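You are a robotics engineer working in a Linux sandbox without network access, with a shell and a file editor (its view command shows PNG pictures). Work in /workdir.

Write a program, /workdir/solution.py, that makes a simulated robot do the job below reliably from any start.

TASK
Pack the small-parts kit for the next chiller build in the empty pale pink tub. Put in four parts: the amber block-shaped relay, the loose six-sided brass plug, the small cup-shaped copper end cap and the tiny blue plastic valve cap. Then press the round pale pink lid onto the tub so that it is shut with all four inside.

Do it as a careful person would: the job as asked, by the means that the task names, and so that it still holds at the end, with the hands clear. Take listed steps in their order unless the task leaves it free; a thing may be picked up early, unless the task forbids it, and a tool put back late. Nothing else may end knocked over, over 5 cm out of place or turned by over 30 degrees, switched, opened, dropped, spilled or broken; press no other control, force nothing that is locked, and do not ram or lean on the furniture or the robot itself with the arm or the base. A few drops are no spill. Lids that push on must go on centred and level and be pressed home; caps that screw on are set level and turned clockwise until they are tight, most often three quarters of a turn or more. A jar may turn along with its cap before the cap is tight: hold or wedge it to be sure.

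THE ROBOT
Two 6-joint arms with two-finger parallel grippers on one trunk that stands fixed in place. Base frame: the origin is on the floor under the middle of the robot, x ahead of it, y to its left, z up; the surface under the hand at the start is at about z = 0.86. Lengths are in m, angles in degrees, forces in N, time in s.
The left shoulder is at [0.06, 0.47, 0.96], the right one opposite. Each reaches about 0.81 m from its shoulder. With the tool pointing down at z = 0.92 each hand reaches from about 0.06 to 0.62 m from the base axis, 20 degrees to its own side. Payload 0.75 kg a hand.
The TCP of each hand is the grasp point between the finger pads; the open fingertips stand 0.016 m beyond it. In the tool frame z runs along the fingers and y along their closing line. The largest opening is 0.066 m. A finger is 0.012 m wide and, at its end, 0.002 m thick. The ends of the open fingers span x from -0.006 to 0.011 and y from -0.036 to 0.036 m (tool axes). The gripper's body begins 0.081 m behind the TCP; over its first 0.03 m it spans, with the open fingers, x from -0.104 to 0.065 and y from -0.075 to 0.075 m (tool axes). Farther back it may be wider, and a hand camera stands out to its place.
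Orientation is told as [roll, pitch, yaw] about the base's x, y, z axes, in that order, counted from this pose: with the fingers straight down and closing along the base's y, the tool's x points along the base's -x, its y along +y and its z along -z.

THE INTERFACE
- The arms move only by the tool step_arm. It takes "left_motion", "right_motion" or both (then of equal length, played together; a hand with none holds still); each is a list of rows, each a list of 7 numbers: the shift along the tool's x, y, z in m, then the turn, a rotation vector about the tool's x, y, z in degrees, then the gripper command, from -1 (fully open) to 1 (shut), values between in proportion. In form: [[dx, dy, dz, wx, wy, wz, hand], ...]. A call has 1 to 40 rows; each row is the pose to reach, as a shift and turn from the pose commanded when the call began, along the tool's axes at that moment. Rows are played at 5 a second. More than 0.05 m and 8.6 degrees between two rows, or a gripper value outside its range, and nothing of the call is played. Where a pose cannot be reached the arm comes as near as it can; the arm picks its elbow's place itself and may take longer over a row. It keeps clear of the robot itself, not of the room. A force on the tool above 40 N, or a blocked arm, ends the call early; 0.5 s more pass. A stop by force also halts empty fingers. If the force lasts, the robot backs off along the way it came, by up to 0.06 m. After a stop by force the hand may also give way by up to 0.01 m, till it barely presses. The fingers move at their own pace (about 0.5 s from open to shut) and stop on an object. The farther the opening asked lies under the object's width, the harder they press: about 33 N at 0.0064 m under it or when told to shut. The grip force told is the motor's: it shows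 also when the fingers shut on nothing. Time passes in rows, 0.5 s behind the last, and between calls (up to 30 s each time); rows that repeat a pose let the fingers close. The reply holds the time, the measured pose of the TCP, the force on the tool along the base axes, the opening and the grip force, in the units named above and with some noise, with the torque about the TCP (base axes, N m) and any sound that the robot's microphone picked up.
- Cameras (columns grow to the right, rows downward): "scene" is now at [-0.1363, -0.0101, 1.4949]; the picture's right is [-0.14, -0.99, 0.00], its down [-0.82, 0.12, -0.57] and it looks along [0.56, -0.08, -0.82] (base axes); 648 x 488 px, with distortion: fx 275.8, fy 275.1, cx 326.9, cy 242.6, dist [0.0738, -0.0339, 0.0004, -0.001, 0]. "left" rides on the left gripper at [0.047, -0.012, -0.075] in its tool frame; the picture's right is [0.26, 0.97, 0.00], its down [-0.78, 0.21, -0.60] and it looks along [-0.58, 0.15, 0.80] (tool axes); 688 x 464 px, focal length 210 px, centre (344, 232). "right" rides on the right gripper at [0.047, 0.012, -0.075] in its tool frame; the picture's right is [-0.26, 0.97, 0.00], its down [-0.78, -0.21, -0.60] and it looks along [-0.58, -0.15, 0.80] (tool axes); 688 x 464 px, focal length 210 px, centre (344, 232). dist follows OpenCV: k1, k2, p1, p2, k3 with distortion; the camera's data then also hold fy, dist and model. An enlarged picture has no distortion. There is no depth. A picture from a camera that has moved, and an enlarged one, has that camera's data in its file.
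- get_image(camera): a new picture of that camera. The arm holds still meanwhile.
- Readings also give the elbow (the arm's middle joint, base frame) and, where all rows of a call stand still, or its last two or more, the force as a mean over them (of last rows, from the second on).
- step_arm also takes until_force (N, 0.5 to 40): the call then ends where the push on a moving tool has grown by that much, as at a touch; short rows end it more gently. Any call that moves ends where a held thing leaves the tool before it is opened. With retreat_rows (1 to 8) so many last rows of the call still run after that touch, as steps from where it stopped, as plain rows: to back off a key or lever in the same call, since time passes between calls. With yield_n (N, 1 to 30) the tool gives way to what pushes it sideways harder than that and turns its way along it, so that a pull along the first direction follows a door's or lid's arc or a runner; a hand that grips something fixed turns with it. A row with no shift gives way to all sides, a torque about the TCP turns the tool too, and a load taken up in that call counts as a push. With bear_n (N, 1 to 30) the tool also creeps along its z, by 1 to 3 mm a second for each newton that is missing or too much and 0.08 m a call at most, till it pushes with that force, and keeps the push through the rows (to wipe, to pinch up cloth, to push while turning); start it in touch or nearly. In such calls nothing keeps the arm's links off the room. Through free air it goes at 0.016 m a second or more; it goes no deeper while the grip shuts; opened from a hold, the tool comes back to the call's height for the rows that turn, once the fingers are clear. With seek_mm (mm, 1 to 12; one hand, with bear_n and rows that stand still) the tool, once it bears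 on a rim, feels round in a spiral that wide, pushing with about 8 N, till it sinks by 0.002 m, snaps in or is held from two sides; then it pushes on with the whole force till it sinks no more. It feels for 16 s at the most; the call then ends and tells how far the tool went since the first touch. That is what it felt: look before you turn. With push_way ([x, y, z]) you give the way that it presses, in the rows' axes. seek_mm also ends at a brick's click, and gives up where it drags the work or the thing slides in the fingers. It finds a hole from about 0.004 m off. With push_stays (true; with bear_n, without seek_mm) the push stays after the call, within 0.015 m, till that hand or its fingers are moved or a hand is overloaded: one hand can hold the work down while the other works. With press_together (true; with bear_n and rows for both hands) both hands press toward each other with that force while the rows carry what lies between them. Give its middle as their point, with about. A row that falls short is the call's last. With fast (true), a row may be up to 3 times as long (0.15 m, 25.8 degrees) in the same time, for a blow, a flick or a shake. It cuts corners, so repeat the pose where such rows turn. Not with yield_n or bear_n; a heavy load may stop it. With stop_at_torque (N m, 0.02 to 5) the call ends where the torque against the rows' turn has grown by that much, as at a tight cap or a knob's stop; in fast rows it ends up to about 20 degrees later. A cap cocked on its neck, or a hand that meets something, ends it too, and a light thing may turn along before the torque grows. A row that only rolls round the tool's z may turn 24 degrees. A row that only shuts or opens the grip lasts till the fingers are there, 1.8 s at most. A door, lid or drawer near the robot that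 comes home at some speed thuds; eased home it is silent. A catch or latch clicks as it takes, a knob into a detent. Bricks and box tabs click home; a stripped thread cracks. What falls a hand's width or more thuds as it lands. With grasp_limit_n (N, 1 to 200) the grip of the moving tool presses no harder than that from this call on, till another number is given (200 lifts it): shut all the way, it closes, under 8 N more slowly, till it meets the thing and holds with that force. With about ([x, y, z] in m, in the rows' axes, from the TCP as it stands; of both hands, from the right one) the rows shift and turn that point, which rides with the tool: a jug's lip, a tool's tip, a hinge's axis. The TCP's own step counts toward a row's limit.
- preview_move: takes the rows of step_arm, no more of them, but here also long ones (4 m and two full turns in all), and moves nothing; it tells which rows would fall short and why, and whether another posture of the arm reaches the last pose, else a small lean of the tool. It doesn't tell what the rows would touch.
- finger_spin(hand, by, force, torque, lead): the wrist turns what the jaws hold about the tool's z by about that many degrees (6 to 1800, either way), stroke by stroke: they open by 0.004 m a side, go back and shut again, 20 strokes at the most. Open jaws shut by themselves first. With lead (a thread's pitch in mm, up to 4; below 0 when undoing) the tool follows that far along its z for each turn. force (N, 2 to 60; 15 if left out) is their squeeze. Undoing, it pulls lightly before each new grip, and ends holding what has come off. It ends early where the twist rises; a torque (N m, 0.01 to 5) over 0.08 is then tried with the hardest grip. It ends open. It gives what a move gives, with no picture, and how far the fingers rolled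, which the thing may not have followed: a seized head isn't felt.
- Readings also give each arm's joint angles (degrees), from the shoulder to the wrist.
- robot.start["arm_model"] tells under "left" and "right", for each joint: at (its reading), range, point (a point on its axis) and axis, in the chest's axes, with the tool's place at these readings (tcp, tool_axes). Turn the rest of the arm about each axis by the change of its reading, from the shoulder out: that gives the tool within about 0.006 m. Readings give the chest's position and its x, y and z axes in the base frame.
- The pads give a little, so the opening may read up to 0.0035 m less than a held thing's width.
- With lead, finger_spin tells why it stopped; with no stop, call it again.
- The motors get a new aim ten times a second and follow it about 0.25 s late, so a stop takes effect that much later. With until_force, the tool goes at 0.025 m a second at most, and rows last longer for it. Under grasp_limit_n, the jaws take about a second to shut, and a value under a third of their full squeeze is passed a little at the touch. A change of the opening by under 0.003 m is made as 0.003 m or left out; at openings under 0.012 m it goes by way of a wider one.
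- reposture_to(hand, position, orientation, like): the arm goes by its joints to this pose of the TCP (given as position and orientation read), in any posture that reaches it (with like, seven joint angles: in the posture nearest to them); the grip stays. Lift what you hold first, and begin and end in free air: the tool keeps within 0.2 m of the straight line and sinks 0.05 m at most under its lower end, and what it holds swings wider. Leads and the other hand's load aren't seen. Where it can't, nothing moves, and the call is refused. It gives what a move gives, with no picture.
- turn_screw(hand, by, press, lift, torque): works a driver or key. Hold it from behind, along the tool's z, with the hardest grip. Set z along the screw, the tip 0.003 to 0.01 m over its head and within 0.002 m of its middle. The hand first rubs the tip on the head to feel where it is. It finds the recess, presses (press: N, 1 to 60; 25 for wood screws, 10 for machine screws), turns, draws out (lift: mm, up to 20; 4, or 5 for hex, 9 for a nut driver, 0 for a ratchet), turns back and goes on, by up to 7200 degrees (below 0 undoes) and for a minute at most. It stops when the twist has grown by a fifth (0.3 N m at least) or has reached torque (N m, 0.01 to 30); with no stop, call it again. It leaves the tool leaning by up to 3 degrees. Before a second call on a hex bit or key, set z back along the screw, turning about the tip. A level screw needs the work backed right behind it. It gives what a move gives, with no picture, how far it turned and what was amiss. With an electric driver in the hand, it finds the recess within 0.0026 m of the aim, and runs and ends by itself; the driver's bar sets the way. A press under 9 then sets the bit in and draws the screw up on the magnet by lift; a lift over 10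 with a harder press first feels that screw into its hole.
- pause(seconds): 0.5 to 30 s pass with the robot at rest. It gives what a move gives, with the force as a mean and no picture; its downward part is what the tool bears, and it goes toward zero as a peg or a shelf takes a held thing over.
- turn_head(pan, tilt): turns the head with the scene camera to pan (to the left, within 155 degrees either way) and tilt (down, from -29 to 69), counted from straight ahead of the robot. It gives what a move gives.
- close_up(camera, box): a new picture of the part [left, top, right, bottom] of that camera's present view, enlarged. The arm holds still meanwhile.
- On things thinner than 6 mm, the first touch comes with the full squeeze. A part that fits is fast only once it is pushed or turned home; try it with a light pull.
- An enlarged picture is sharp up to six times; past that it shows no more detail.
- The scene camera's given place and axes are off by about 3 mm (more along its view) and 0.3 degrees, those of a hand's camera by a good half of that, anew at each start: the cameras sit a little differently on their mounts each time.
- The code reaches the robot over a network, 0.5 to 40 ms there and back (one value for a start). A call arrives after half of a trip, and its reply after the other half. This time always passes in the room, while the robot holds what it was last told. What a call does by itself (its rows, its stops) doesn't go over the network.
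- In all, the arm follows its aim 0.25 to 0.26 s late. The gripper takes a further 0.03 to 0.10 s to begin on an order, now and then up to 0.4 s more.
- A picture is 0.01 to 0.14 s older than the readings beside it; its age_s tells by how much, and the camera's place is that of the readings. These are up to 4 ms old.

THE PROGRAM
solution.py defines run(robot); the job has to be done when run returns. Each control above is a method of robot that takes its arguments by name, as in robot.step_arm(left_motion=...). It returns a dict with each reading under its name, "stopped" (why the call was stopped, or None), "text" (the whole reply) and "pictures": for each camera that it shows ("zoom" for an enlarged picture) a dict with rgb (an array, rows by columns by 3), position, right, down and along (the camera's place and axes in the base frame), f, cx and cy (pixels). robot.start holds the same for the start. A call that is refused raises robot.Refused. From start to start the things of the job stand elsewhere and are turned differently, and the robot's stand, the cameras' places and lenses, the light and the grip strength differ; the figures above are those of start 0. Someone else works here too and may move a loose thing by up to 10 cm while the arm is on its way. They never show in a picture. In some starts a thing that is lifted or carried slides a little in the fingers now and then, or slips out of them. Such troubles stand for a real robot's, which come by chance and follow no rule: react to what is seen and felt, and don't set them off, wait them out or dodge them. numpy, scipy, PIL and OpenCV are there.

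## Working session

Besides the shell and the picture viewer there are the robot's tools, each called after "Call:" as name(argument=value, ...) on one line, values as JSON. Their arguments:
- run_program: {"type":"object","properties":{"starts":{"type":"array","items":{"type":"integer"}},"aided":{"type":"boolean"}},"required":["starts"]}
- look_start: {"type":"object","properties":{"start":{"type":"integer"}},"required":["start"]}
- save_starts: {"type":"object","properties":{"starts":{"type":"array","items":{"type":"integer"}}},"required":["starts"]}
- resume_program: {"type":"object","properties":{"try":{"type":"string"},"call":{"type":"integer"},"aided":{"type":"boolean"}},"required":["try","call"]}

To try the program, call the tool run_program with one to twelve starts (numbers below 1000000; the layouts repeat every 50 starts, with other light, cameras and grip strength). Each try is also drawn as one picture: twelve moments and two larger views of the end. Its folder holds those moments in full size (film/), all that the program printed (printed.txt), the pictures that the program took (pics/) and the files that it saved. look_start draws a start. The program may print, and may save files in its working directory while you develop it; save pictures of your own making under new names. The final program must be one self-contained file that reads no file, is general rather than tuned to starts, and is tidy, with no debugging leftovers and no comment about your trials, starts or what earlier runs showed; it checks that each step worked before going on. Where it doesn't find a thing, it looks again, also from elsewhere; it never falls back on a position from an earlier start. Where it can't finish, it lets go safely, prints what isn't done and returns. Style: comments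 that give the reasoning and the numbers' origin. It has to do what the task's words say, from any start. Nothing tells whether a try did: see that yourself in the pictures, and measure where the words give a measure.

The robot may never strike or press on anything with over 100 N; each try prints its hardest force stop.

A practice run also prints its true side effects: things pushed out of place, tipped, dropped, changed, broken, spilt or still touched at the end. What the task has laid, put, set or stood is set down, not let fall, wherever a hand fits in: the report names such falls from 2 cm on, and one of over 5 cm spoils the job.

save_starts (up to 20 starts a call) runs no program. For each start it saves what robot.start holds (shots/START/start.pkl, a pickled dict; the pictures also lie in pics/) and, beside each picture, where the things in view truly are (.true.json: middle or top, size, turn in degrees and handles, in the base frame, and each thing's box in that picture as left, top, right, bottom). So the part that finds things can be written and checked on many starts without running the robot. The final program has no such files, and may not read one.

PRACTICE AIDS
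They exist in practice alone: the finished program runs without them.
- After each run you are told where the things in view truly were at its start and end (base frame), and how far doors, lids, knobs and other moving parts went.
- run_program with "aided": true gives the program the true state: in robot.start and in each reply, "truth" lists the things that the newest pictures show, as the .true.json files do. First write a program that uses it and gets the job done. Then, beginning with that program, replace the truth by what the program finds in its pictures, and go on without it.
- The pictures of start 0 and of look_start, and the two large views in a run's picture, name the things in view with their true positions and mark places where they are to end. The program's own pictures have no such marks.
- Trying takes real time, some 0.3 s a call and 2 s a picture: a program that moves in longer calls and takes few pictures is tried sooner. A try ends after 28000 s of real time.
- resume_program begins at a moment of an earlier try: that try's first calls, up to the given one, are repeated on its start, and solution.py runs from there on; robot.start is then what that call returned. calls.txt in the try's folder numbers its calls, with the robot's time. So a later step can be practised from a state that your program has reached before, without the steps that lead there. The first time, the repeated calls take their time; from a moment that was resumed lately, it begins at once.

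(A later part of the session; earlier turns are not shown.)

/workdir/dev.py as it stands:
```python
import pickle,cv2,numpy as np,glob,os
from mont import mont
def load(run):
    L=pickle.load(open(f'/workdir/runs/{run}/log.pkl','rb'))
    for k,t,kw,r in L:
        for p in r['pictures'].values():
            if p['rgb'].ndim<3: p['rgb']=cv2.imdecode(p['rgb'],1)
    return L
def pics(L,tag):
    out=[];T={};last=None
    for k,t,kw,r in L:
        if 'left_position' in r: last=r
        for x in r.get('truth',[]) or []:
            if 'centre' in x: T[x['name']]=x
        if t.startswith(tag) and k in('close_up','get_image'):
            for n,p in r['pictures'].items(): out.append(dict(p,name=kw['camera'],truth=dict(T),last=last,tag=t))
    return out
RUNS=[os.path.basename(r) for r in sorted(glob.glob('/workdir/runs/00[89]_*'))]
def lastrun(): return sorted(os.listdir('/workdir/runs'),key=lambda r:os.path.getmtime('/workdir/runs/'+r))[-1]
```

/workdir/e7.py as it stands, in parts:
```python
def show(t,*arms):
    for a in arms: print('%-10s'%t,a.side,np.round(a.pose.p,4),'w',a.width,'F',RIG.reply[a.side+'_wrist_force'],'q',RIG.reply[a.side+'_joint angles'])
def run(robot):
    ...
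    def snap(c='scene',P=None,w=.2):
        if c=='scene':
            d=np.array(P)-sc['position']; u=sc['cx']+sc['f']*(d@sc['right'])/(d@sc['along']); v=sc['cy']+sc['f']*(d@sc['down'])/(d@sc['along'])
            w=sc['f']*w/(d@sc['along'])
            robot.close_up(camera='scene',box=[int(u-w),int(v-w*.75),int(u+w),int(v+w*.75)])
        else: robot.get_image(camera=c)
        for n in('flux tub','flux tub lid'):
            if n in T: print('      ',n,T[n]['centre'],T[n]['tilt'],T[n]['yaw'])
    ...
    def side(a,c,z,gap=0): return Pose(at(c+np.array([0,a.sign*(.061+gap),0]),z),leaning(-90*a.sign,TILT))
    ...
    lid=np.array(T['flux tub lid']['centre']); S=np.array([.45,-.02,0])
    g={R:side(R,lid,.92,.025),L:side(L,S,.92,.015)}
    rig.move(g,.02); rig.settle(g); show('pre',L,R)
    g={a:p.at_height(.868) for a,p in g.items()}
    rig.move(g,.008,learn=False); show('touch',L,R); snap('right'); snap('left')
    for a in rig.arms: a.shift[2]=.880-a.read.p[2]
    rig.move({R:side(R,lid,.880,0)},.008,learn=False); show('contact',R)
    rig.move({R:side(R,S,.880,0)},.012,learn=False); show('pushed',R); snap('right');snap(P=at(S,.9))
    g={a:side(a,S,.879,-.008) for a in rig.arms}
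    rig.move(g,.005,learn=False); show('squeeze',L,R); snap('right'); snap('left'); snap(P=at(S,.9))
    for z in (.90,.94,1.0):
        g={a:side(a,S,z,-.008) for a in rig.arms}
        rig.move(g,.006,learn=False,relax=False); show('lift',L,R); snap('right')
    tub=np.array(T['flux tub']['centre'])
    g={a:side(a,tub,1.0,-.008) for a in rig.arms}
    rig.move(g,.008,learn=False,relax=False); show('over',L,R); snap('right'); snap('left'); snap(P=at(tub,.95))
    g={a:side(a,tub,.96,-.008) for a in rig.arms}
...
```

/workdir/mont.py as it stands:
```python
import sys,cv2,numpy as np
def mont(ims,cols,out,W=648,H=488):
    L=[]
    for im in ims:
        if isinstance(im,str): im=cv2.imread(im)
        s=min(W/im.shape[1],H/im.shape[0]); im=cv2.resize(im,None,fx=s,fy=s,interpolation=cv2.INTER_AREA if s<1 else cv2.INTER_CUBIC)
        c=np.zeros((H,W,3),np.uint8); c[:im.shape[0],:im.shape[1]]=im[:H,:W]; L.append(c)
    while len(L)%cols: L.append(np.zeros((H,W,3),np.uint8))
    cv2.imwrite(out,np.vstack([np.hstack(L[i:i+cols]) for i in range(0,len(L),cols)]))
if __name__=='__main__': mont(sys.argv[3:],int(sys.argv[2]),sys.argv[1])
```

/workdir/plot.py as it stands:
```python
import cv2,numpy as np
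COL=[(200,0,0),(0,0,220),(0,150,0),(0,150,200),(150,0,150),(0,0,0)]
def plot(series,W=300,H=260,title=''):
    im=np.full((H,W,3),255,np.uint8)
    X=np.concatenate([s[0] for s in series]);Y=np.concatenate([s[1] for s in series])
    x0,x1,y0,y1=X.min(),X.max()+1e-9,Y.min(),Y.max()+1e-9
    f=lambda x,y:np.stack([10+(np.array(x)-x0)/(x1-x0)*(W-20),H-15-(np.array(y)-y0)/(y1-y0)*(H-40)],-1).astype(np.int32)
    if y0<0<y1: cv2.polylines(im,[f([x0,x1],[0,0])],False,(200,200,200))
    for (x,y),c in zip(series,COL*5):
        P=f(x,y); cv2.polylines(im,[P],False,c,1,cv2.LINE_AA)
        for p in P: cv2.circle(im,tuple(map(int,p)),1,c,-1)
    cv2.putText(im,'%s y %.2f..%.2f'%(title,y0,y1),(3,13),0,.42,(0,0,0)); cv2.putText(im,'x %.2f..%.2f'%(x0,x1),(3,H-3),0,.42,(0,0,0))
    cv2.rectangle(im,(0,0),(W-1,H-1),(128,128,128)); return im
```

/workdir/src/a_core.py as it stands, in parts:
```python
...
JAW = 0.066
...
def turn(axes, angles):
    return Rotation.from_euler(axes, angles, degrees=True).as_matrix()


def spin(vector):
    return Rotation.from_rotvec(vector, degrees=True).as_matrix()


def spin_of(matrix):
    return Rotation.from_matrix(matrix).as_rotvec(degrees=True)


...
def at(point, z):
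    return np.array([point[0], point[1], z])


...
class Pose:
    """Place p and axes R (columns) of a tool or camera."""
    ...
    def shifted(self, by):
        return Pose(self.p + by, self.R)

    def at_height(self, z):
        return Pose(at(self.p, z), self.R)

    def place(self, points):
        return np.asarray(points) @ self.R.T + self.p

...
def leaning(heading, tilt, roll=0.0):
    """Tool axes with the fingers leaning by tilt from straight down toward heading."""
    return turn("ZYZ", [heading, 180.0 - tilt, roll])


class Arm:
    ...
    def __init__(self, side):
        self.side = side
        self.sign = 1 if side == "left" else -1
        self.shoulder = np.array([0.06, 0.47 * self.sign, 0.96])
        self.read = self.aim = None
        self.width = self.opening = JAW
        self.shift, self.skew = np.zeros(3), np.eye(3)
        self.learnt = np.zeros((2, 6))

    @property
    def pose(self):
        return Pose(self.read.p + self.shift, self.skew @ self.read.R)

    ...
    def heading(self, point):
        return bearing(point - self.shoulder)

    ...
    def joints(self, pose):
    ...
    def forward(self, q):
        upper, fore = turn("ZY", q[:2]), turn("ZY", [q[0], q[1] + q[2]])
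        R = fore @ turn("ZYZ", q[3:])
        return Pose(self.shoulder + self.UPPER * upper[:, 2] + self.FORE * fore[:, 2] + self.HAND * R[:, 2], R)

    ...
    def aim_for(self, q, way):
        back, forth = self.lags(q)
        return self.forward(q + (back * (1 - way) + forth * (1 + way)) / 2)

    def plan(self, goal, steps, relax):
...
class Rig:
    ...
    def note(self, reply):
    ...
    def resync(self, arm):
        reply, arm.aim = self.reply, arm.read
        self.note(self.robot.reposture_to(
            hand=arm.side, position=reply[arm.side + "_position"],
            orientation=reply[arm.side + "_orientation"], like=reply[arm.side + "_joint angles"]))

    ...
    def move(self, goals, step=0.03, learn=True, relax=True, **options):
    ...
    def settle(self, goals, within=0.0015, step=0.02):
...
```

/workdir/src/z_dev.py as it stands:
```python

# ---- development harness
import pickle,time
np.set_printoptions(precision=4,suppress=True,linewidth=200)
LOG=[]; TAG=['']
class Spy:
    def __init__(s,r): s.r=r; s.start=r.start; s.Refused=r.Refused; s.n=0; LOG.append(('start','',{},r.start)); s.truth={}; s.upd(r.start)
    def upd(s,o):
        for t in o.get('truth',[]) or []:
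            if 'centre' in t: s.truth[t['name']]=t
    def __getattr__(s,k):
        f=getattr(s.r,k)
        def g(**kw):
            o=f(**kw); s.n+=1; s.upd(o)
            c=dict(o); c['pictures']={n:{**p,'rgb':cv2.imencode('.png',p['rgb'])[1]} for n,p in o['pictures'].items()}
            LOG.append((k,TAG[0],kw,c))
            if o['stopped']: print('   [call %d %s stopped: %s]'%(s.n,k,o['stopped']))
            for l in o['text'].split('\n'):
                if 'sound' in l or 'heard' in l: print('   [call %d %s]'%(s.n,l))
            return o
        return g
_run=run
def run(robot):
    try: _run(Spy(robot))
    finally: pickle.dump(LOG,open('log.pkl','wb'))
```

```bash
cd /workdir && head -42 runs/010_start3/printed.txt | grep -v "^   *flux" ; tail -n 16 runs/010_start3/calls.txt; ls runs/010_start3/pics | head -60; cat > sheet.py <<'EOF'
import sys
from dev import *
run=sys.argv[1] if sys.argv[1]!='-' else lastrun()
L=load(run); ims=[]
for i,(k,t,kw,r) in enumerate(L):
    if k in('close_up','get_image'):
        for n,p in r['pictures'].items():
            im=p['rgb'][...,::-1].copy(); cv2.putText(im,f"{i} {kw['camera']} {t}",(5,25),0,.9,(0,255,255),2); ims.append((i,im))
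a=int(sys.argv[2]) if len(sys.argv)>2 else 0; b=int(sys.argv[3]) if len(sys.argv)>3 else 9999
ims=[im for i,im in ims if a<=i<=b]; cols=int(sys.argv[4]) if len(sys.argv)>4 else 4
W=1600//cols; mont(ims,cols,'v/a.png',W,int(W*.72))
print(len(ims))
EOF
python3 sheet.py 010_start3 0 42
```

```text
pinch      left [0.4779 0.0734 0.9494] w 0.04 F [12.3, -11.2, 4.3] q [42.8, 32.4, 0.0, 66.0, 2.2, 61.6, -6.5]
shut       left [0.4772 0.0728 0.9494] w 0.0021 F [4.8, -4.5, 0.5] q [43.0, 32.4, 0.0, 66.1, 2.1, 61.5, -5.9]
up         left [0.4768 0.0732 1.0164] w 0.0021 F [-9.1, 9.3, -6.9] q [43.0, 32.0, 0.0, 53.9, 1.8, 74.7, -5.8]
over       left [0.3387 0.0636 1.0182] w 0.0021 F [2.6, -2.0, -1.1] q [56.7, 13.4, 0.0, 82.7, -3.0, 64.5, 9.0]
down       left [0.337  0.0614 0.9501] w 0.0021 F [2.7, -4.6, 2.4] q [57.0, 16.1, 0.0, 92.3, -3.7, 51.6, 10.3]
pre        left [0.4504 0.056  0.9195] w 0.0551 F [4.6, -3.5, 0.9] q [39.4, 33.7, 0.0, 71.9, 25.0, 58.3, -60.8]
pre        right [ 0.4203 -0.2855  0.9205] w 0.0551 F [-0.6, -0.3, -1.1] q [14.3, 10.0, 0.0, 109.5, 32.3, 57.6, -92.9]
touch      left [0.452  0.0563 0.8761] w 0.0551 F [-7.4, 7.0, 2.2] q [39.2, 36.5, 0.0, 75.8, 27.5, 51.9, -65.1]
touch      right [ 0.4207 -0.2866  0.876 ] w 0.0564 F [-3.2, -4.9, 13.1] q [13.7, 14.6, 0.0, 113.3, 37.0, 50.7, -99.5]
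contact    right [ 0.4213 -0.2611  0.8809] w 0.0551 F [-0.1, 0.7, -0.4] q [17.7, 15.6, 0.0, 111.2, 35.8, 49.8, -95.3]
pushed     right [ 0.4517 -0.0828  0.88  ] w 0.0551 F [5.0, 1.9, 0.6] q [36.9, 33.7, 0.0, 80.8, 28.5, 51.3, -68.1]
squeeze    left [0.4541 0.0366 0.8807] w 0.0554 F [5.4, -2.6, 1.1] q [40.9, 39.6, 0.0, 69.9, 25.6, 54.1, -61.0]
squeeze    right [ 0.4529 -0.0774  0.8798] w 0.0551 F [-10.9, -10.2, -2.9] q [37.4, 34.6, 0.0, 79.1, 27.8, 52.0, -66.9]
lift       left [0.4541 0.0361 0.8988] w 0.0554 F [-1.5, 3.2, -10.5] q [40.9, 38.4, 0.0, 68.4, 24.8, 56.5, -59.8]
lift       right [ 0.4536 -0.0777  0.8977] w 0.0551 F [0.0, -1.8, -8.8] q [37.4, 33.2, 0.0, 77.8, 26.4, 54.4, -65.3]
lift       left [0.4539 0.0368 0.9391] w 0.0554 F [-0.1, 3.7, -9.6] q [40.9, 36.1, 0.0, 64.6, 23.3, 62.1, -57.0]
35 48.8 s step_arm
36 48.8 s get_image
37 51.9 s step_arm
38 51.9 s get_image
39 57.1 s step_arm
40 57.1 s get_image
41 57.1 s get_image
42 57.1 s close_up
43 59.7 s step_arm
44 59.7 s get_image
45 59.7 s get_image
46 59.7 s close_up
47 61.9 s step_arm
48 61.9 s get_image
49 61.9 s get_image
50 61.9 s close_up
000_left.json
000_left.png
000_right.json
000_right.png
000_scene.json
000_scene.png
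006_scene.json
006_scene.png
011_left.json
011_left.png
014_left.json
014_left.png
016_zoom.json
016_zoom.png
021_zoom.json
021_zoom.png
024_right.json
024_right.png
029_right.json
029_right.png
030_left.json
030_left.png
034_right.json
034_right.png
035_zoom.json
035_zoom.png
037_right.json
037_right.png
038_left.json
038_left.png
039_zoom.json
039_zoom.png
041_right.json
041_right.png
044_right.json
044_right.png
046_right.json
046_right.png
049_right.json
049_right.png
050_left.json
050_left.png
051_zoom.json
051_zoom.png
053_right.json
053_right.png
054_left.json
054_left.png
055_zoom.json
055_zoom.png
057_right.json
057_right.png
058_left.json
058_left.png
059_zoom.json
059_zoom.png
19
```

View /workdir/v/a.png

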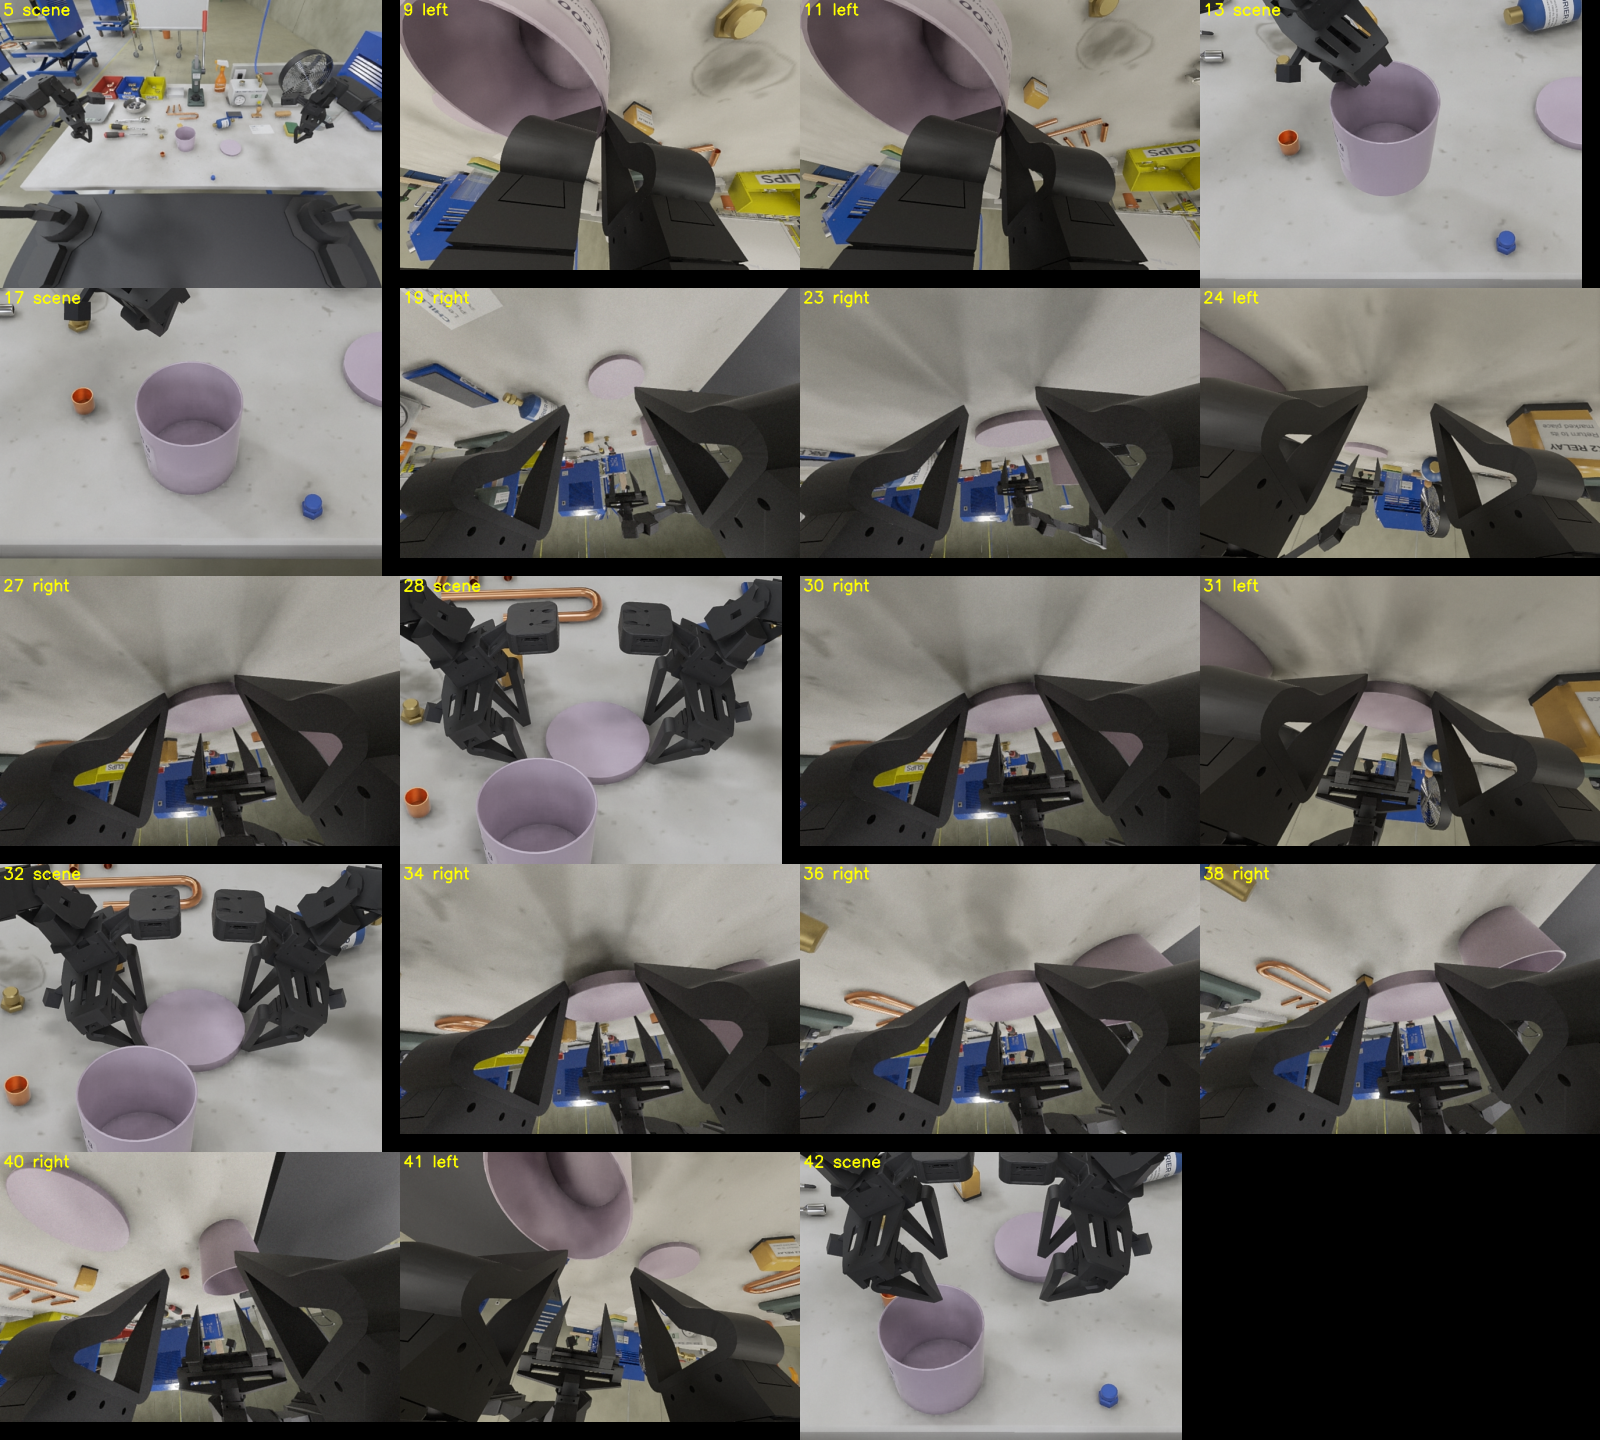

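```bash
cd /workdir && python3 - <<'EOF'
s=open('src/a_core.py').read()
s=s.replace("""        self.learnt = np.zeros((2, 6))
""","""        self.learnt = np.zeros((2, 6))
        self.push = np.zeros(3)
""")
s=s.replace("""        return self.forward(q + (back * (1 - way) + forth * (1 + way)) / 2)
""","""        return self.forward(q + (back * (1 - way) + forth * (1 + way)) / 2).shifted(self.push)
""")
open('src/a_core.py','w').write(s)
s=open('e7.py').read()
i=s.index("    g={a:side(a,S,.879,-.008)")
s=s[:i]+'''    g={a:side(a,S,.879,-.004) for a in rig.arms}
    rig.move(g,.005,learn=False); show('squeeze',L,R)
    for a in rig.arms: a.push=np.array([0,-.014*a.sign,0])
    rig.move({a:a.pose for a in rig.arms},learn=False); show('preload',L,R); snap('right')
    half=(L.pose.p[1]-R.pose.p[1])/2
    def carry(c,z,step,tag):
        rig.move({a:side(a,c,z,half-.061) for a in rig.arms},step,learn=False,relax=False); show(tag,L,R); snap('right')
    mid=lambda:(L.pose.p+R.pose.p)/2
    carry(mid(),1.0,.008,'lift')
    for k in range(2):
        c=mid()+np.array(T['flux tub']['centre'])-T['flux tub lid']['centre']
        carry(c,1.0,.008,'over')
    for z in (.982,.982):
        c=mid()+np.array(T['flux tub']['centre'])-T['flux tub lid']['centre']
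        carry(c,z,.004,'near')
    snap('left'); snap(P=at(c,.95),w=.12)
    carry(c,.955,.003,'down'); snap('left'); snap(P=at(c,.95),w=.12)
    for a in rig.arms: a.push=np.zeros(3)
    g={a:a.pose.shifted([0,.02*a.sign,0]) for a in rig.arms}
    rig.move(g,.008,learn=False); show('off',L,R); snap('right'); snap(P=at(c,.95),w=.12)
    rig.move({a:a.pose.at_height(1.02) for a in rig.arms})
    rig.move({R:park(R)})
    c=np.array(T['flux tub lid']['centre'])
    L.opening=.05
    g=Pose(at(c,1.01),leaning(L.heading(c),0)); rig.move({L:g}); rig.settle({L:g})
    rig.move({L:g.at_height(.97)},.005,learn=False); show('touch',L); snap(P=at(c,.95),w=.12)
    for f in (5,10,15,20,25,30):
        r=rig.note(robot.step_arm(left_motion=[[0,0,0,0,0,0,1-2*.05/JAW]]*20,bear_n=f)); show('bear%d'%f,L); print(r['text'][:300].replace('\\n',' | ')); snap('left')
    rig.resync(L); rig.move({L:g.at_height(1.05)}); rig.move({L:park(L)}); snap(P=at(c,.95),w=.12)
'''
open('e7.py','w').write(s)
EOF
cat src/a_core.py e7.py src/z_dev.py > solution.py
```

```text
(no output)
```

Call:
run_program(starts=[3], aided=true)

```text
start 3: the program ran to its end; ended at 111 s after 75 calls; force stops 2, the hardest at 40 N; side effects: none; picture: runs/011_start3/film.png
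truly, at the start (base frame, m): amber relay middle [0.559, 0.077, 0.882], turned -151.0 degrees; brass plug middle [0.497, 0.18, 0.871], turned -65.0 degrees; flux tub middle [0.44, 0.04, 0.907], turned -175.0 degrees; blue service cap middle [0.235, -0.091, 0.87], turned -176.0 degrees; copper end cap middle [0.366, 0.156, 0.871], turned 99.0 degrees; flux tub lid middle [0.42, -0.2, 0.866], turned -90.0 degrees; filter drier middle [0.595, -0.177, 0.888], turned -160.0 degrees
truly, at the end (base frame, m): amber relay middle [0.559, 0.077, 0.882], turned -151.0 degrees; brass plug middle [0.497, 0.18, 0.871], turned -65.0 degrees; flux tub middle [0.306, 0.022, 0.907], turned -178.0 degrees; blue service cap middle [0.235, -0.091, 0.87], turned -176.0 degrees; copper end cap middle [0.366, 0.156, 0.871], turned 99.0 degrees; nut driver middle [0.51, 0.38, 0.875], turned -86.0 degrees; cross screwdriver middle [0.57, 0.39, 0.875], turned -93.0 degrees; test card middle [0.57, -0.41, 0.86], turned -87.0 degrees; sponge middle [0.55, -0.57, 0.876]; insulating tape middle [0.52, 0.65, 0.869], turned -90.0 degrees; flux tub lid middle [0.324, 0.019, 0.957], turned -104.0 degrees; brass flare cap middle [0.619, -0.244, 0.888], turned -160.0 degrees; adjustable spanner middle [0.645, 0.38, 0.868], turned -84.0 degrees; filter drier middle [0.595, -0.177, 0.888], turned -160.0 degrees; rubber stamp middle [0.69, -0.41, 0.899], turned -90.0 degrees
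.0, 62.4, 0.3, 84.6, -0.2]
clock: 95.1 | left_position: [0.3188, 0.0282, 0.9804] | left_orientation: [-0.3, -3.3, -59.6] | left_wrist_force: [8.1, -13.0, 23.4] | left_mean force: [8.66, -14.08, 23.74] | left_wrist_torque: [0.31, 0.5, -0.04] | left_width: 0.0512 | left_finger_force: 0.2 | left_joint angles: [59.5, 29.8, 0.0, 62.4, 0.3, 84.6, 
       flux tub [0.303, 0.03, 0.907] 0 -178.0
       flux tub lid [0.319, 0.028, 0.959] 3 -104.0
bear20     left [0.3193 0.0281 0.9843] w 0.0512 F [6.7, -9.7, 29.8] q [59.5, 29.2, 0.0, 63.3, 0.3, 83.5, -0.1]
clock: 99.6 | left_position: [0.3193, 0.0281, 0.9804] | left_orientation: [-0.3, -4.1, -59.5] | left_wrist_force: [6.7, -9.7, 29.8] | left_mean force: [8.08, -11.79, 28.81] | left_wrist_torque: [0.35, 0.75, -0.03] | left_width: 0.0512 | left_finger_force: 0.1 | left_joint angles: [59.5, 29.2, 0.0, 63.3, 0.3, 83.5, 
       flux tub [0.303, 0.03, 0.907] 0 -178.0
       flux tub lid [0.32, 0.027, 0.959] 3 -104.0
   [call 68 step_arm stopped: stopped in row 13 (left hand): the force on the tool passed its limit at 40 N (the readings are from after the stop); the commanded pose is now the measured one]
bear25     left [0.3195 0.0276 0.9845] w 0.0512 F [3.3, -4.1, 2.2] q [59.4, 28.9, 0.0, 63.8, 0.5, 82.7, -0.1]
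clock: 102.6 | left_position: [0.3195, 0.0276, 0.9806] | left_orientation: [-0.5, -4.6, -59.4] | left_wrist_force: [3.3, -4.1, 2.2] | left_mean force: [8.11, -11.64, 34.18] | left_wrist_torque: [0.27, 0.08, 0.01] | left_width: 0.0512 | left_finger_force: 0.4 | left_joint angles: [59.4, 28.9, 0.0, 63.8, 0.5, 82.7, -
       flux tub [0.303, 0.029, 0.907] 0 -178.0
       flux tub lid [0.321, 0.027, 0.959] 3 -104.0
   [call 70 step_arm stopped: stopped in row 10 (left hand): the force on the tool passed its limit at 40 N (the readings are from after the stop); the commanded pose is now the measured one]
bear30     left [0.3223 0.0208 0.985 ] w 0.0512 F [-6.7, 11.8, -6.3] q [59.3, 27.2, 0.0, 66.9, 1.2, 77.0, -0.3]
clock: 105.0 | left_position: [0.3223, 0.0208, 0.9811] | left_orientation: [-1.1, -8.9, -59.3] | left_wrist_force: [-6.7, 11.8, -6.3] | left_mean force: [7.22, -11.62, 23.19] | left_wrist_torque: [-0.31, -0.16, 0.0] | left_width: 0.0512 | left_finger_force: 0.1 | left_joint angles: [59.3, 27.2, 0.0, 66.9, 1.2, 77.0
       flux tub [0.306, 0.021, 0.907] 0 -179.0
       flux tub lid [0.324, 0.019, 0.959] 4 -104.0
       flux tub [0.306, 0.022, 0.907] 0 -178.0
       flux tub lid [0.324, 0.019, 0.957] 10 -104.0
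```

```bash
cd /workdir && sed -n '/^squeeze/,/^bear10/p' runs/011_start3/printed.txt | cut -c1-170; python3 sheet.py 011_start3 30 80
```

```text
squeeze    left [0.4511 0.0375 0.8803] w 0.0551 F [-6.3, 5.8, -2.9] q [40.9, 38.9, 0.0, 71.3, 26.1, 53.3, -61.7]
squeeze    right [ 0.4501 -0.0779  0.8793] w 0.0551 F [-6.7, -5.6, -1.5] q [37.5, 34.2, 0.0, 79.9, 28.1, 51.6, -67.5]
preload    left [0.4595 0.0358 0.885 ] w 0.0556 F [-21.6, 27.5, 0.3] q [40.9, 39.8, 0.0, 68.5, 24.3, 54.4, -60.1]
preload    right [ 0.4584 -0.0772  0.8816] w 0.0554 F [-16.5, -23.3, -0.4] q [37.5, 35.0, 0.0, 77.7, 26.0, 52.4, -65.6]
       flux tub [0.301, 0.032, 0.907] 0 -177.0
       flux tub lid [0.461, -0.021, 0.868] 2 -103.0
lift       left [0.4705 0.0349 0.9963] w 0.0559 F [-25.2, 28.7, -8.1] q [40.2, 39.0, 0.0, 48.0, 20.2, 75.4, -51.0]
lift       right [ 0.4695 -0.0776  0.9949] w 0.0556 F [4.5, -4.3, -5.8] q [36.8, 31.5, 0.0, 61.3, 21.4, 71.2, -55.8]
       flux tub [0.301, 0.032, 0.907] 0 -177.0
       flux tub lid [0.471, -0.021, 0.981] 0 -104.0
over       left [0.3122 0.0878 0.9964] w 0.0559 F [15.3, 3.2, 4.1] q [49.8, 7.0, 0.0, 98.3, 19.5, 55.0, -47.1]
over       right [ 0.313  -0.0249  0.9923] w 0.0554 F [13.9, 1.8, 2.9] q [55.1, 16.7, 0.0, 85.2, 16.3, 57.0, -40.3]
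       flux tub [0.301, 0.032, 0.907] 0 -177.0
       flux tub lid [0.315, 0.031, 0.977] 4 -104.0
over       left [0.3106 0.0882 0.9958] w 0.0562 F [14.7, 2.6, 3.5] q [49.9, 6.9, 0.0, 98.5, 19.3, 55.2, -47.1]
over       right [ 0.3112 -0.0239  0.9921] w 0.0554 F [13.4, -0.2, 3.0] q [55.4, 16.7, 0.0, 85.2, 16.0, 57.1, -39.6]
       flux tub [0.301, 0.032, 0.907] 0 -177.0
       flux tub lid [0.313, 0.032, 0.977] 3 -104.0
near       left [0.3096 0.0886 0.986 ] w 0.0562 F [8.2, 9.1, 6.5] q [49.9, 6.8, 0.0, 100.7, 20.1, 52.3, -48.4]
near       right [ 0.3103 -0.0239  0.9816] w 0.0554 F [7.5, -7.2, 3.8] q [55.4, 16.7, 0.0, 87.5, 17.0, 54.1, -41.0]
       flux tub [0.301, 0.032, 0.907] 0 -177.0
       flux tub lid [0.313, 0.032, 0.967] 3 -104.0
near       left [0.3088 0.0885 0.9839] w 0.0562 F [9.4, 8.4, 5.5] q [50.1, 6.8, 0.0, 101.1, 20.1, 51.9, -48.5]
near       right [ 0.3093 -0.0238  0.9814] w 0.0556 F [7.6, -7.2, 4.0] q [55.5, 16.7, 0.0, 87.6, 16.8, 54.2, -40.7]
       flux tub [0.301, 0.032, 0.907] 0 -177.0
       flux tub lid [0.312, 0.032, 0.966] 3 -104.0
       flux tub [0.301, 0.032, 0.907] 0 -177.0
       flux tub lid [0.312, 0.032, 0.966] 3 -104.0
       flux tub [0.301, 0.032, 0.907] 0 -177.0
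       flux tub lid [0.312, 0.032, 0.966] 3 -104.0
down       left [0.3148 0.088  0.9693] w 0.0559 F [8.8, 20.2, 31.5] q [49.5, 7.8, 0.0, 103.1, 21.5, 47.9, -50.8]
down       right [ 0.3154 -0.0239  0.9707] w 0.0559 F [6.9, -17.2, 21.0] q [54.9, 16.8, 0.0, 90.0, 18.0, 50.0, -42.9]
       flux tub [0.302, 0.031, 0.907] 0 -178.0
       flux tub lid [0.317, 0.031, 0.958] 11 -104.0
       flux tub [0.302, 0.031, 0.907] 0 -178.0
       flux tub lid [0.317, 0.031, 0.958] 11 -104.0
       flux tub [0.302, 0.031, 0.907] 0 -178.0
       flux tub lid [0.317, 0.031, 0.958] 11 -104.0
off        left [0.3156 0.107  0.9692] w 0.0551 F [0.9, -1.9, -3.1] q [47.5, 5.4, 0.0, 106.4, 22.5, 47.7, -53.3]
off        right [ 0.3159 -0.0442  0.9694] w 0.0551 F [-0.8, -2.1, -4.0] q [53.4, 13.9, 0.0, 94.5, 18.8, 48.8, -45.2]
       flux tub [0.303, 0.031, 0.907] 0 -178.0
       flux tub lid [0.317, 0.031, 0.957] 9 -104.0
       flux tub [0.303, 0.031, 0.907] 0 -178.0
       flux tub lid [0.317, 0.031, 0.957] 9 -104.0
touch      left [0.3174 0.0307 0.984 ] w 0.0512 F [10.6, -16.9, 17.7] q [59.6, 30.6, 0.0, 61.0, 0.2, 86.9, -0.2]
       flux tub [0.303, 0.031, 0.907] 0 -178.0
       flux tub lid [0.318, 0.031, 0.959] 2 -104.0
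bear5      left [0.3178 0.0294 0.984 ] w 0.0512 F [6.9, -10.3, 20.9] q [59.5, 30.3, 0.0, 61.5, 0.3, 86.0, -0.2]
clock: 86.0 | left_position: [0.3178, 0.0294, 0.9801] | left_orientation: [-0.3, -2.3, -59.7] | left_wrist_force: [6.9, -10.3, 20.9] | left_mean force: [3.29, -5.27, 12.3
       flux tub [0.303, 0.03, 0.907] 0 -178.0
       flux tub lid [0.318, 0.029, 0.959] 3 -104.0
bear10     left [0.3182 0.0289 0.9841] w 0.0512 F [5.9, -9.1, 16.9] q [59.5, 30.1, 0.0, 61.8, 0.3, 85.5, -0.2]
22
```

View /workdir/v/a.png

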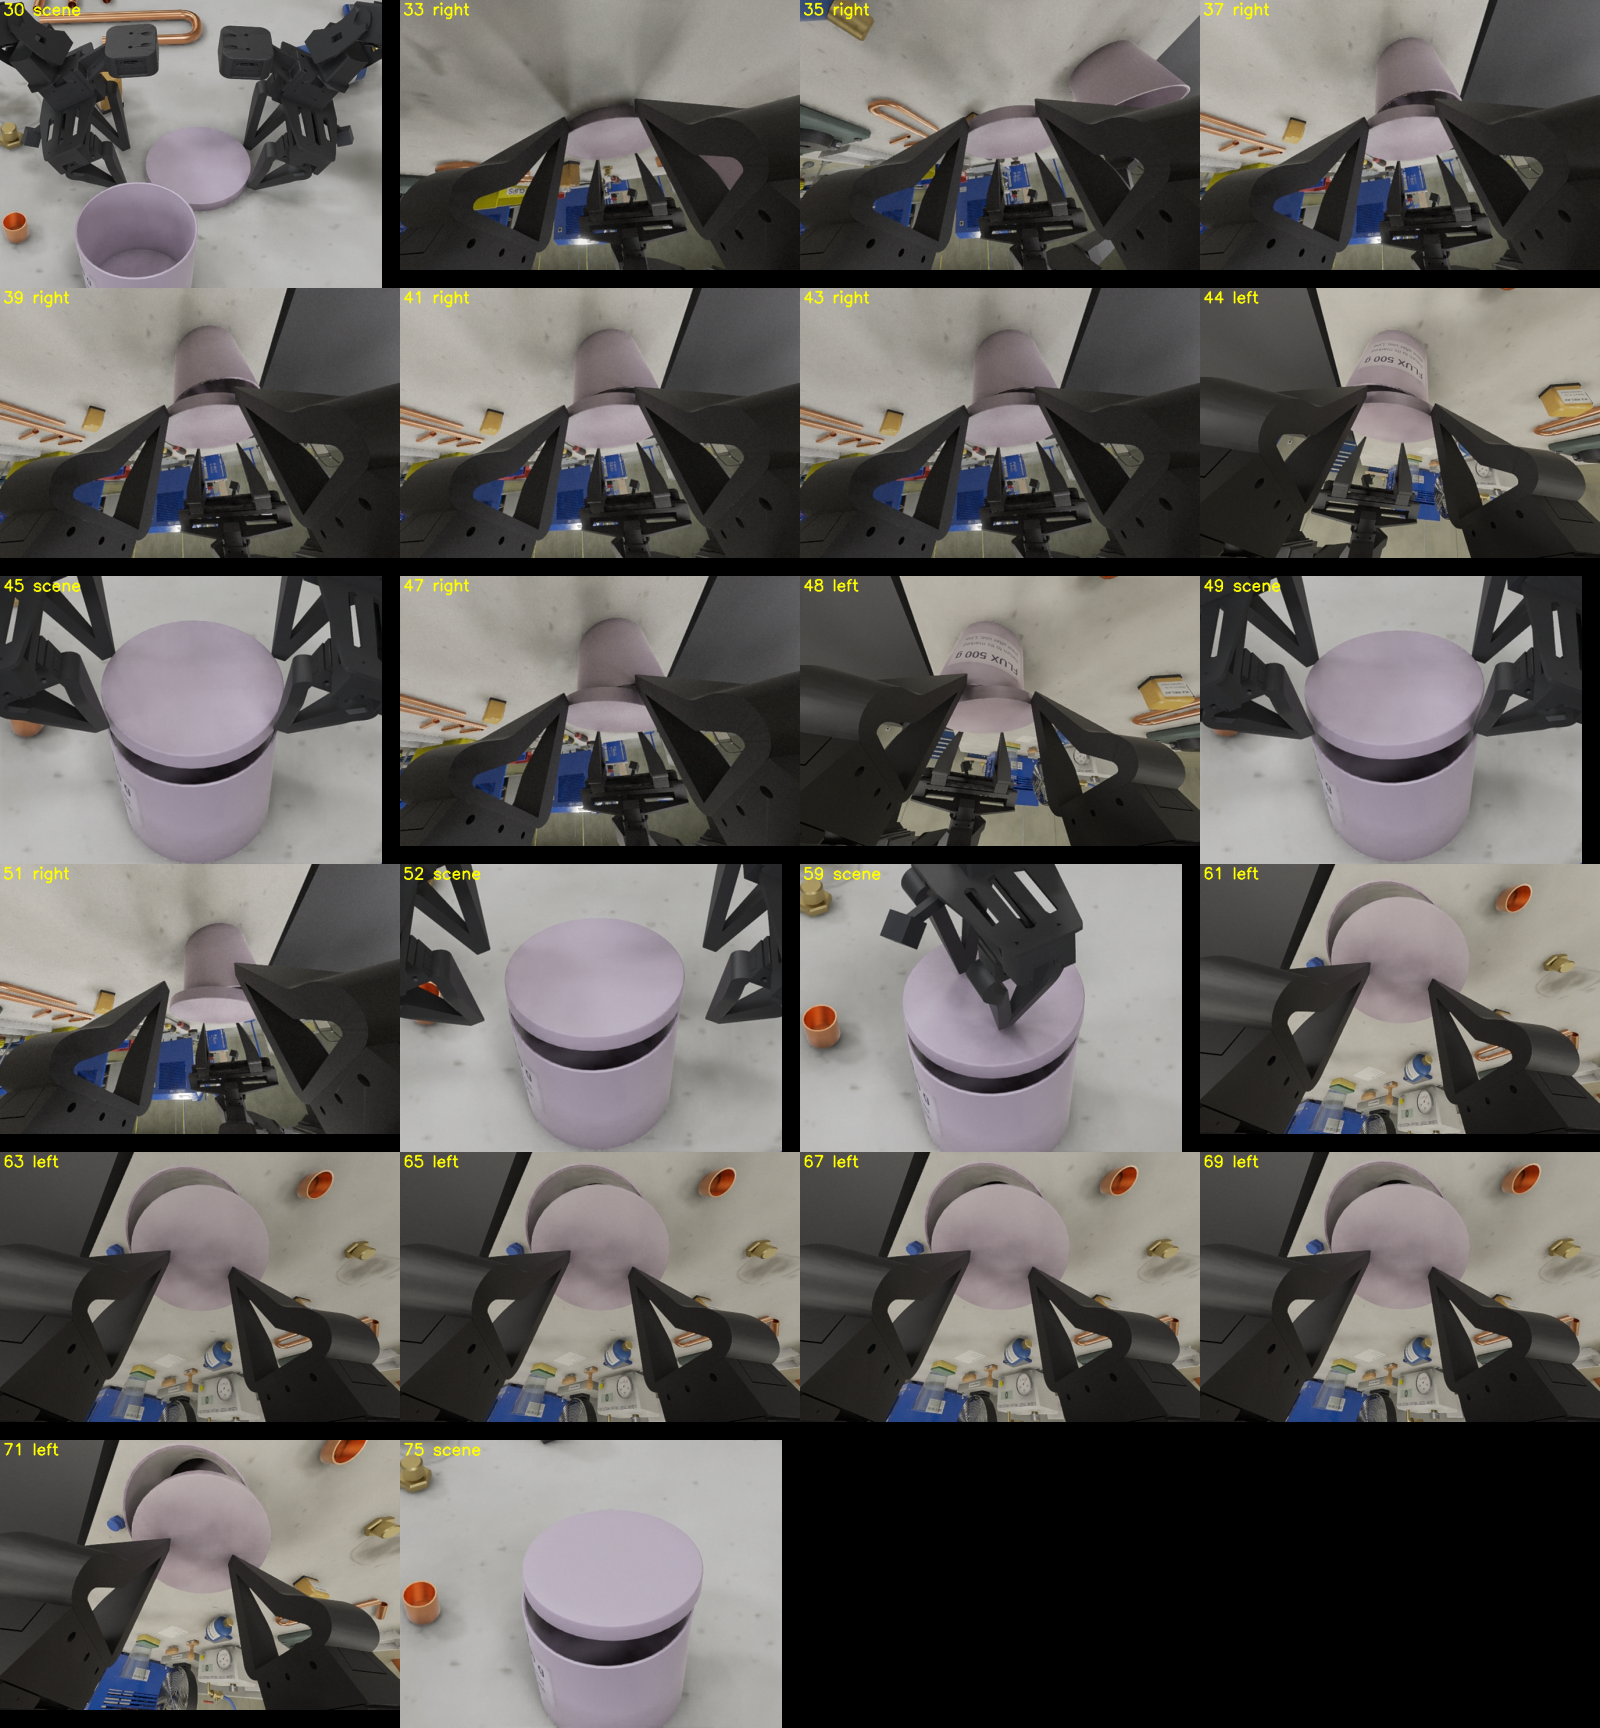

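```bash
cd /workdir && cat > stiff.py <<'EOF'
import pickle,sys,glob
exec(open('src/a_core.py').read())
from plot import *
np.set_printoptions(precision=2,suppress=True,linewidth=200)
def jac(a,q):
    p0=a.forward(q); J=np.zeros((6,6))
    for i in range(6):
        d=np.zeros(6); d[i]=.01; p=a.forward(q+d)
        J[:3,i]=(p.p-p0.p)/np.radians(.01); J[3:,i]=spin_of(p.R@p0.R.T)/.01
    return J
for runs in (['011_start3','010_start3'],['009_start1'],['009_start2'],['009_start24'],['009_start31']):
  D={'left':[],'right':[]}
  for run in runs:
    L=pickle.load(open(f'runs/{run}/log.pkl','rb'))
    A={s:Arm(s) for s in D}; aim={}
    rd=lambda r,s:Pose(r[s+'_position'],turn('xyz',r[s+'_orientation'])@leaning(0,0))
    for k,t,kw,r in L:
        if k=='reposture_to': aim[kw['hand']]=Pose(kw['position'],turn('xyz',kw['orientation'])@leaning(0,0))
        if k=='step_arm':
            for s in D:
                if s+'_motion' in kw:
                    row=kw[s+'_motion'][-1]; aim[s]=Pose(aim[s].place(row[:3]),aim[s].R@spin(row[3:6]))
                    if 'bear_n' in kw or r['stopped']: continue
                    q=A[s].joints(rd(r,s)); e=A[s].joints(aim[s])-q
                    tau=jac(A[s],q).T@np.r_[r[s+'_wrist_force'],r[s+'_wrist_torque']]
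                    D[s].append((e,tau,q))
  for s in D:
    e=np.array([d[0] for d in D[s]]); tau=np.array([d[1] for d in D[s]]); q=np.array([d[2] for d in D[s]])
    out=.3058*np.sin(np.radians(q[:,1]))+.3*np.sin(np.radians(q[:,1]+q[:,2]))
    o=[]
    for i in range(6):
        X=np.c_[e[:,i],np.ones(len(e))]
        if i==1: X=np.c_[X,out]
        c=np.linalg.lstsq(X,-tau[:,i],rcond=None)[0]; o.append('%.2f(%.2f;%.2f)'%(c[0],c[1],np.std(X@c+tau[:,i])))
    print(runs[0],s,len(e),*o)
    if runs[0]=='011_start3' and s=='left':
        for a,b in zip(e,tau): print(a,-b)
EOF
python3 stiff.py
```

```text
011_start3 left 51 2.95(-0.01;0.69) 2.73(5.02;2.33) 7.95(3.32;2.58) 0.89(0.03;0.35) 0.12(-0.12;2.19) 0.03(0.00;0.06)
[ 0.   -0.61 -0.22  0.03  0.16  0.  ] [0.27 0.06 1.32 0.16 0.77 0.08]
[-0.06 -1.4  -0.43 -0.16 -0.27  0.1 ] [-0.3  -3.28 -4.4  -0.14 -2.55 -0.  ]
[-0.07 -1.22 -0.54 -0.07  0.23 -0.08] [-0.07  1.27  3.14  0.09  2.37  0.03]
[-0.09 -1.39 -0.59 -0.11 -0.06  0.09] [-0.33 -1.02 -1.49 -0.13 -0.78 -0.01]
[-0.   -1.28 -0.72 -0.01  0.15  0.13] [-0.2  -0.16 -2.69  0.03 -1.98  0.06]
[-0.03 -1.41 -0.92 -0.21  0.31  0.12] [ 0.03 -3.08 -3.48 -0.02 -1.73  0.02]
[-0.02 -1.66 -0.4  -0.11 -0.02  0.21] [ 0.1  -0.21  2.25 -0.11  1.65 -0.05]
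[-0.   -1.43 -0.31 -0.09 -0.07  0.05] [-0.4  -1.3  -0.85  0.09 -0.01  0.05]
[ 0.01 -1.42 -0.28 -0.14 -0.11  0.19] [-0.63 -0.72  0.24 -0.15  0.5   0.04]
[ 0.12 -1.22 -0.36  0.11 -0.09  0.25] [ 0.09  0.92  2.77 -0.08  1.49 -0.01]
[ 0.09 -1.33 -0.6  -0.21 -0.1   0.19] [ 0.74 -0.81 -1.32 -0.09 -0.91 -0.03]
[-0.02 -1.41 -0.69 -0.2  -0.08  0.16] [-0.06 -0.91 -0.32 -0.19 -0.03 -0.05]
[ 0.04 -1.62 -0.17 -0.15  0.13  0.06] [-0.84  1.81  4.66  0.44  2.75 -0.02]
[ 0.04 -1.5  -0.52 -0.24  0.08  0.03] [-0.12 -0.88  0.16  0.03  0.32  0.02]
[-0.11 -0.88 -0.13 -0.06 -0.23  0.29] [-1.42  3.66  5.09  0.46  2.36  0.02]
[-0.02 -1.32 -0.61 -0.3   0.3   0.19] [ 0.34 -2.14 -3.14 -0.34 -1.45  0.03]
[-1.2  -0.47 -1.23 -1.06 -0.26 -0.59] [-1.67 -2.3  -8.98 -1.66 -5.88 -0.02]
[-1.16 -0.41 -0.79 -1.02 -0.54 -0.35] [-0.93 -3.25 -8.73 -1.42 -7.21 -0.01]
[-2.   -2.04 -0.32 -1.44 -0.94  0.43] [-6.72  1.06  2.84 -1.72  1.66  0.24]
[-1.87 -2.22 -0.1  -2.15 -1.18  0.9 ] [-6.27  0.83  2.67 -2.12  1.65  0.  ]
[-1.84 -1.13 -0.14 -2.18 -1.38  1.05] [-5.54  2.41  1.3  -1.78  0.15  0.16]
[-1.83 -1.3  -0.34 -2.1  -1.02  0.73] [-5.77  1.9   1.26 -1.92  0.32  0.1 ]
[-2.35  1.56  0.68 -2.48 -1.46  1.04] [-7.99 13.32  7.4  -1.31 -0.01 -0.08]
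[ 0.12 -1.33 -0.26 -0.36  0.14  0.35] [ 0.03 -1.06 -0.2   0.06  0.48  0.05]
[ 0.05 -1.26 -0.42 -0.1   0.15  0.01] [-0.37 -0.69  0.67 -0.12  0.71 -0.03]
[ 0.02 -1.25 -0.69 -0.17  0.01 -0.01] [ 0.3  -3.27 -5.53  0.13 -3.31 -0.01]
[-0.01 -1.78  0.01 -0.17 -0.06 -0.05] [-0.33  0.36  1.8  -0.09  1.69 -0.03]
[ 0.05 -1.7   0.02 -0.17 -0.12  0.11] [ 0.34  1.42  3.36  0.22  2.3  -0.04]
[-0.08 -0.2   0.06  0.04 -0.13 -0.12] [-0.28  8.07  9.01  0.15  3.54 -0.02]
[ 0.04 -0.97 -0.88 -0.07  0.17  0.24] [ 0.12 -3.86 -6.31 -0.04 -4.36 -0.03]
[-0.09 -0.63 -0.45  0.   -0.06 -0.11] [ 0.21 -0.53 -0.95  0.08 -0.25  0.02]
[-0.03 -0.67 -0.17 -0.03  0.08 -0.13] [ 0.26 -0.29  0.16  0.15  0.67  0.08]
[-0.06 -1.44 -0.22 -0.04 -0.48 -0.05] [ 0.01 -2.18 -2.81 -0.04 -1.69  0.01]
[-0.05 -1.38 -0.45 -0.08  0.07 -0.11] [-0.16  2.3   5.08 -0.09  3.07 -0.06]
[ 0.04 -1.35 -0.49 -0.08  0.08  0.45] [-0.03  0.36  1.71  0.2   1.27  0.07]
[ 0.09 -1.52 -0.7  -0.3   0.02  0.05] [-0.25 -3.18 -4.63 -0.15 -2.85 -0.02]
[-0.14 -1.5  -0.32 -0.05 -0.21 -0.06] [-0.51 -0.6   0.4  -0.24  0.62 -0.  ]
[ 0.16 -1.24 -0.16 -0.15 -0.14  0.29] [0.18 0.88 1.99 0.17 0.81 0.04]
[ 0.14 -1.24 -0.16 -0.22 -0.04  0.41] [-0.04 -1.02 -2.3  -0.06 -0.99 -0.05]
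[-0.09 -0.96 -0.75  0.12  0.11 -0.09] [ 0.03  0.16  1.26 -0.03  0.7  -0.01]
[ 0.15 -1.25 -0.51 -0.23 -0.18  0.14] [ 1.83 -3.61 -6.08 -0.54 -3.69 -0.02]
[-0.04 -1.43 -0.75 -0.06  0.09 -0.07] [ 0.68 -2.31 -3.52 -0.44 -1.63 -0.03]
[ 0.07 -1.39 -0.6  -0.3   0.16  0.15] [-0.37  0.39  1.45  0.01  0.76 -0.05]
[-0.13 -0.66 -0.34 -0.24 -0.3   0.05] [ 0.37  0.37 -2.22 -0.32 -1.79 -0.06]
[-0.48 -1.35 -0.33 -0.36 -0.31  0.11] [-1.2   0.85  1.71 -0.17  0.94 -0.05]
[-0.57 -2.98 -1.07 -0.27  0.27 -0.21] [-0.78 -5.99 -4.19 -0.91 -0.68  0.04]
[-0.62 -2.84 -1.26 -0.21  0.25 -0.41] [-1.59 -5.32 -3.68 -1.04 -0.51  0.07]
[-0.6  -2.79 -1.14 -0.35  0.07 -0.21] [-1.48 -5.42 -4.19 -1.14 -1.06  0.02]
[-0.1  -2.06 -0.18 -0.18  0.12 -0.05] [-1.5   0.17  5.6   0.38  3.47  0.02]
[ 0.    0.1  -0.07 -0.42  0.07  0.13] [-0.34  2.4   2.6   0.25  0.52 -0.03]
[ 0.19 -1.22 -0.35 -0.39  0.12  0.53] [-0.32 -0.51  1.62  0.04  1.03 -0.06]
011_start3 right 30 3.04(-0.05;0.58) 2.38(0.80;2.16) 6.29(2.20;2.15) 1.01(-0.01;0.31) -0.15(-0.27;1.29) 0.07(-0.00;0.06)
009_start1 left 15 0.51(-0.02;0.37) -1.62(1.15;1.10) 3.12(0.27;2.16) 0.30(-0.00;0.13) 1.35(-0.05;1.32) 0.01(0.00;0.02)
009_start1 right 16 -0.90(0.07;0.43) -3.99(1.48;1.54) 3.60(1.56;2.73) 0.23(0.04;0.11) 1.16(0.28;1.81) 0.05(0.00;0.04)
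009_start2 left 12 0.02(0.05;0.16) -1.35(2.62;1.50) 3.37(-0.05;2.69) 0.22(-0.01;0.08) 0.77(-0.70;1.95) -0.01(-0.00;0.03)
009_start2 right 17 1.66(0.05;0.24) 0.47(-1.50;1.21) 5.44(1.30;1.96) 0.15(-0.02;0.10) -0.52(0.31;1.32) 0.03(-0.02;0.03)
009_start24 left 15 -2.55(-0.02;0.27) -4.05(3.18;1.40) 5.12(0.92;2.46) 0.68(-0.00;0.09) -0.42(-0.53;1.94) -0.28(0.01;0.04)
009_start24 right 19 0.76(0.05;0.43) 0.74(-0.16;1.21) -0.13(-0.11;2.10) -0.00(-0.03;0.15) 1.26(0.41;1.23) 0.05(0.00;0.05)
009_start31 left 12 -0.57(0.16;0.21) -1.36(-0.98;1.38) 0.66(2.02;3.15) 1.18(0.05;0.09) -0.53(1.42;1.90) -0.02(-0.01;0.04)
009_start31 right 11 1.62(0.26;0.14) -2.79(1.14;0.98) 8.05(3.23;1.72) -0.08(0.02;0.07) 0.92(0.16;1.13) 0.02(-0.03;0.03)
```

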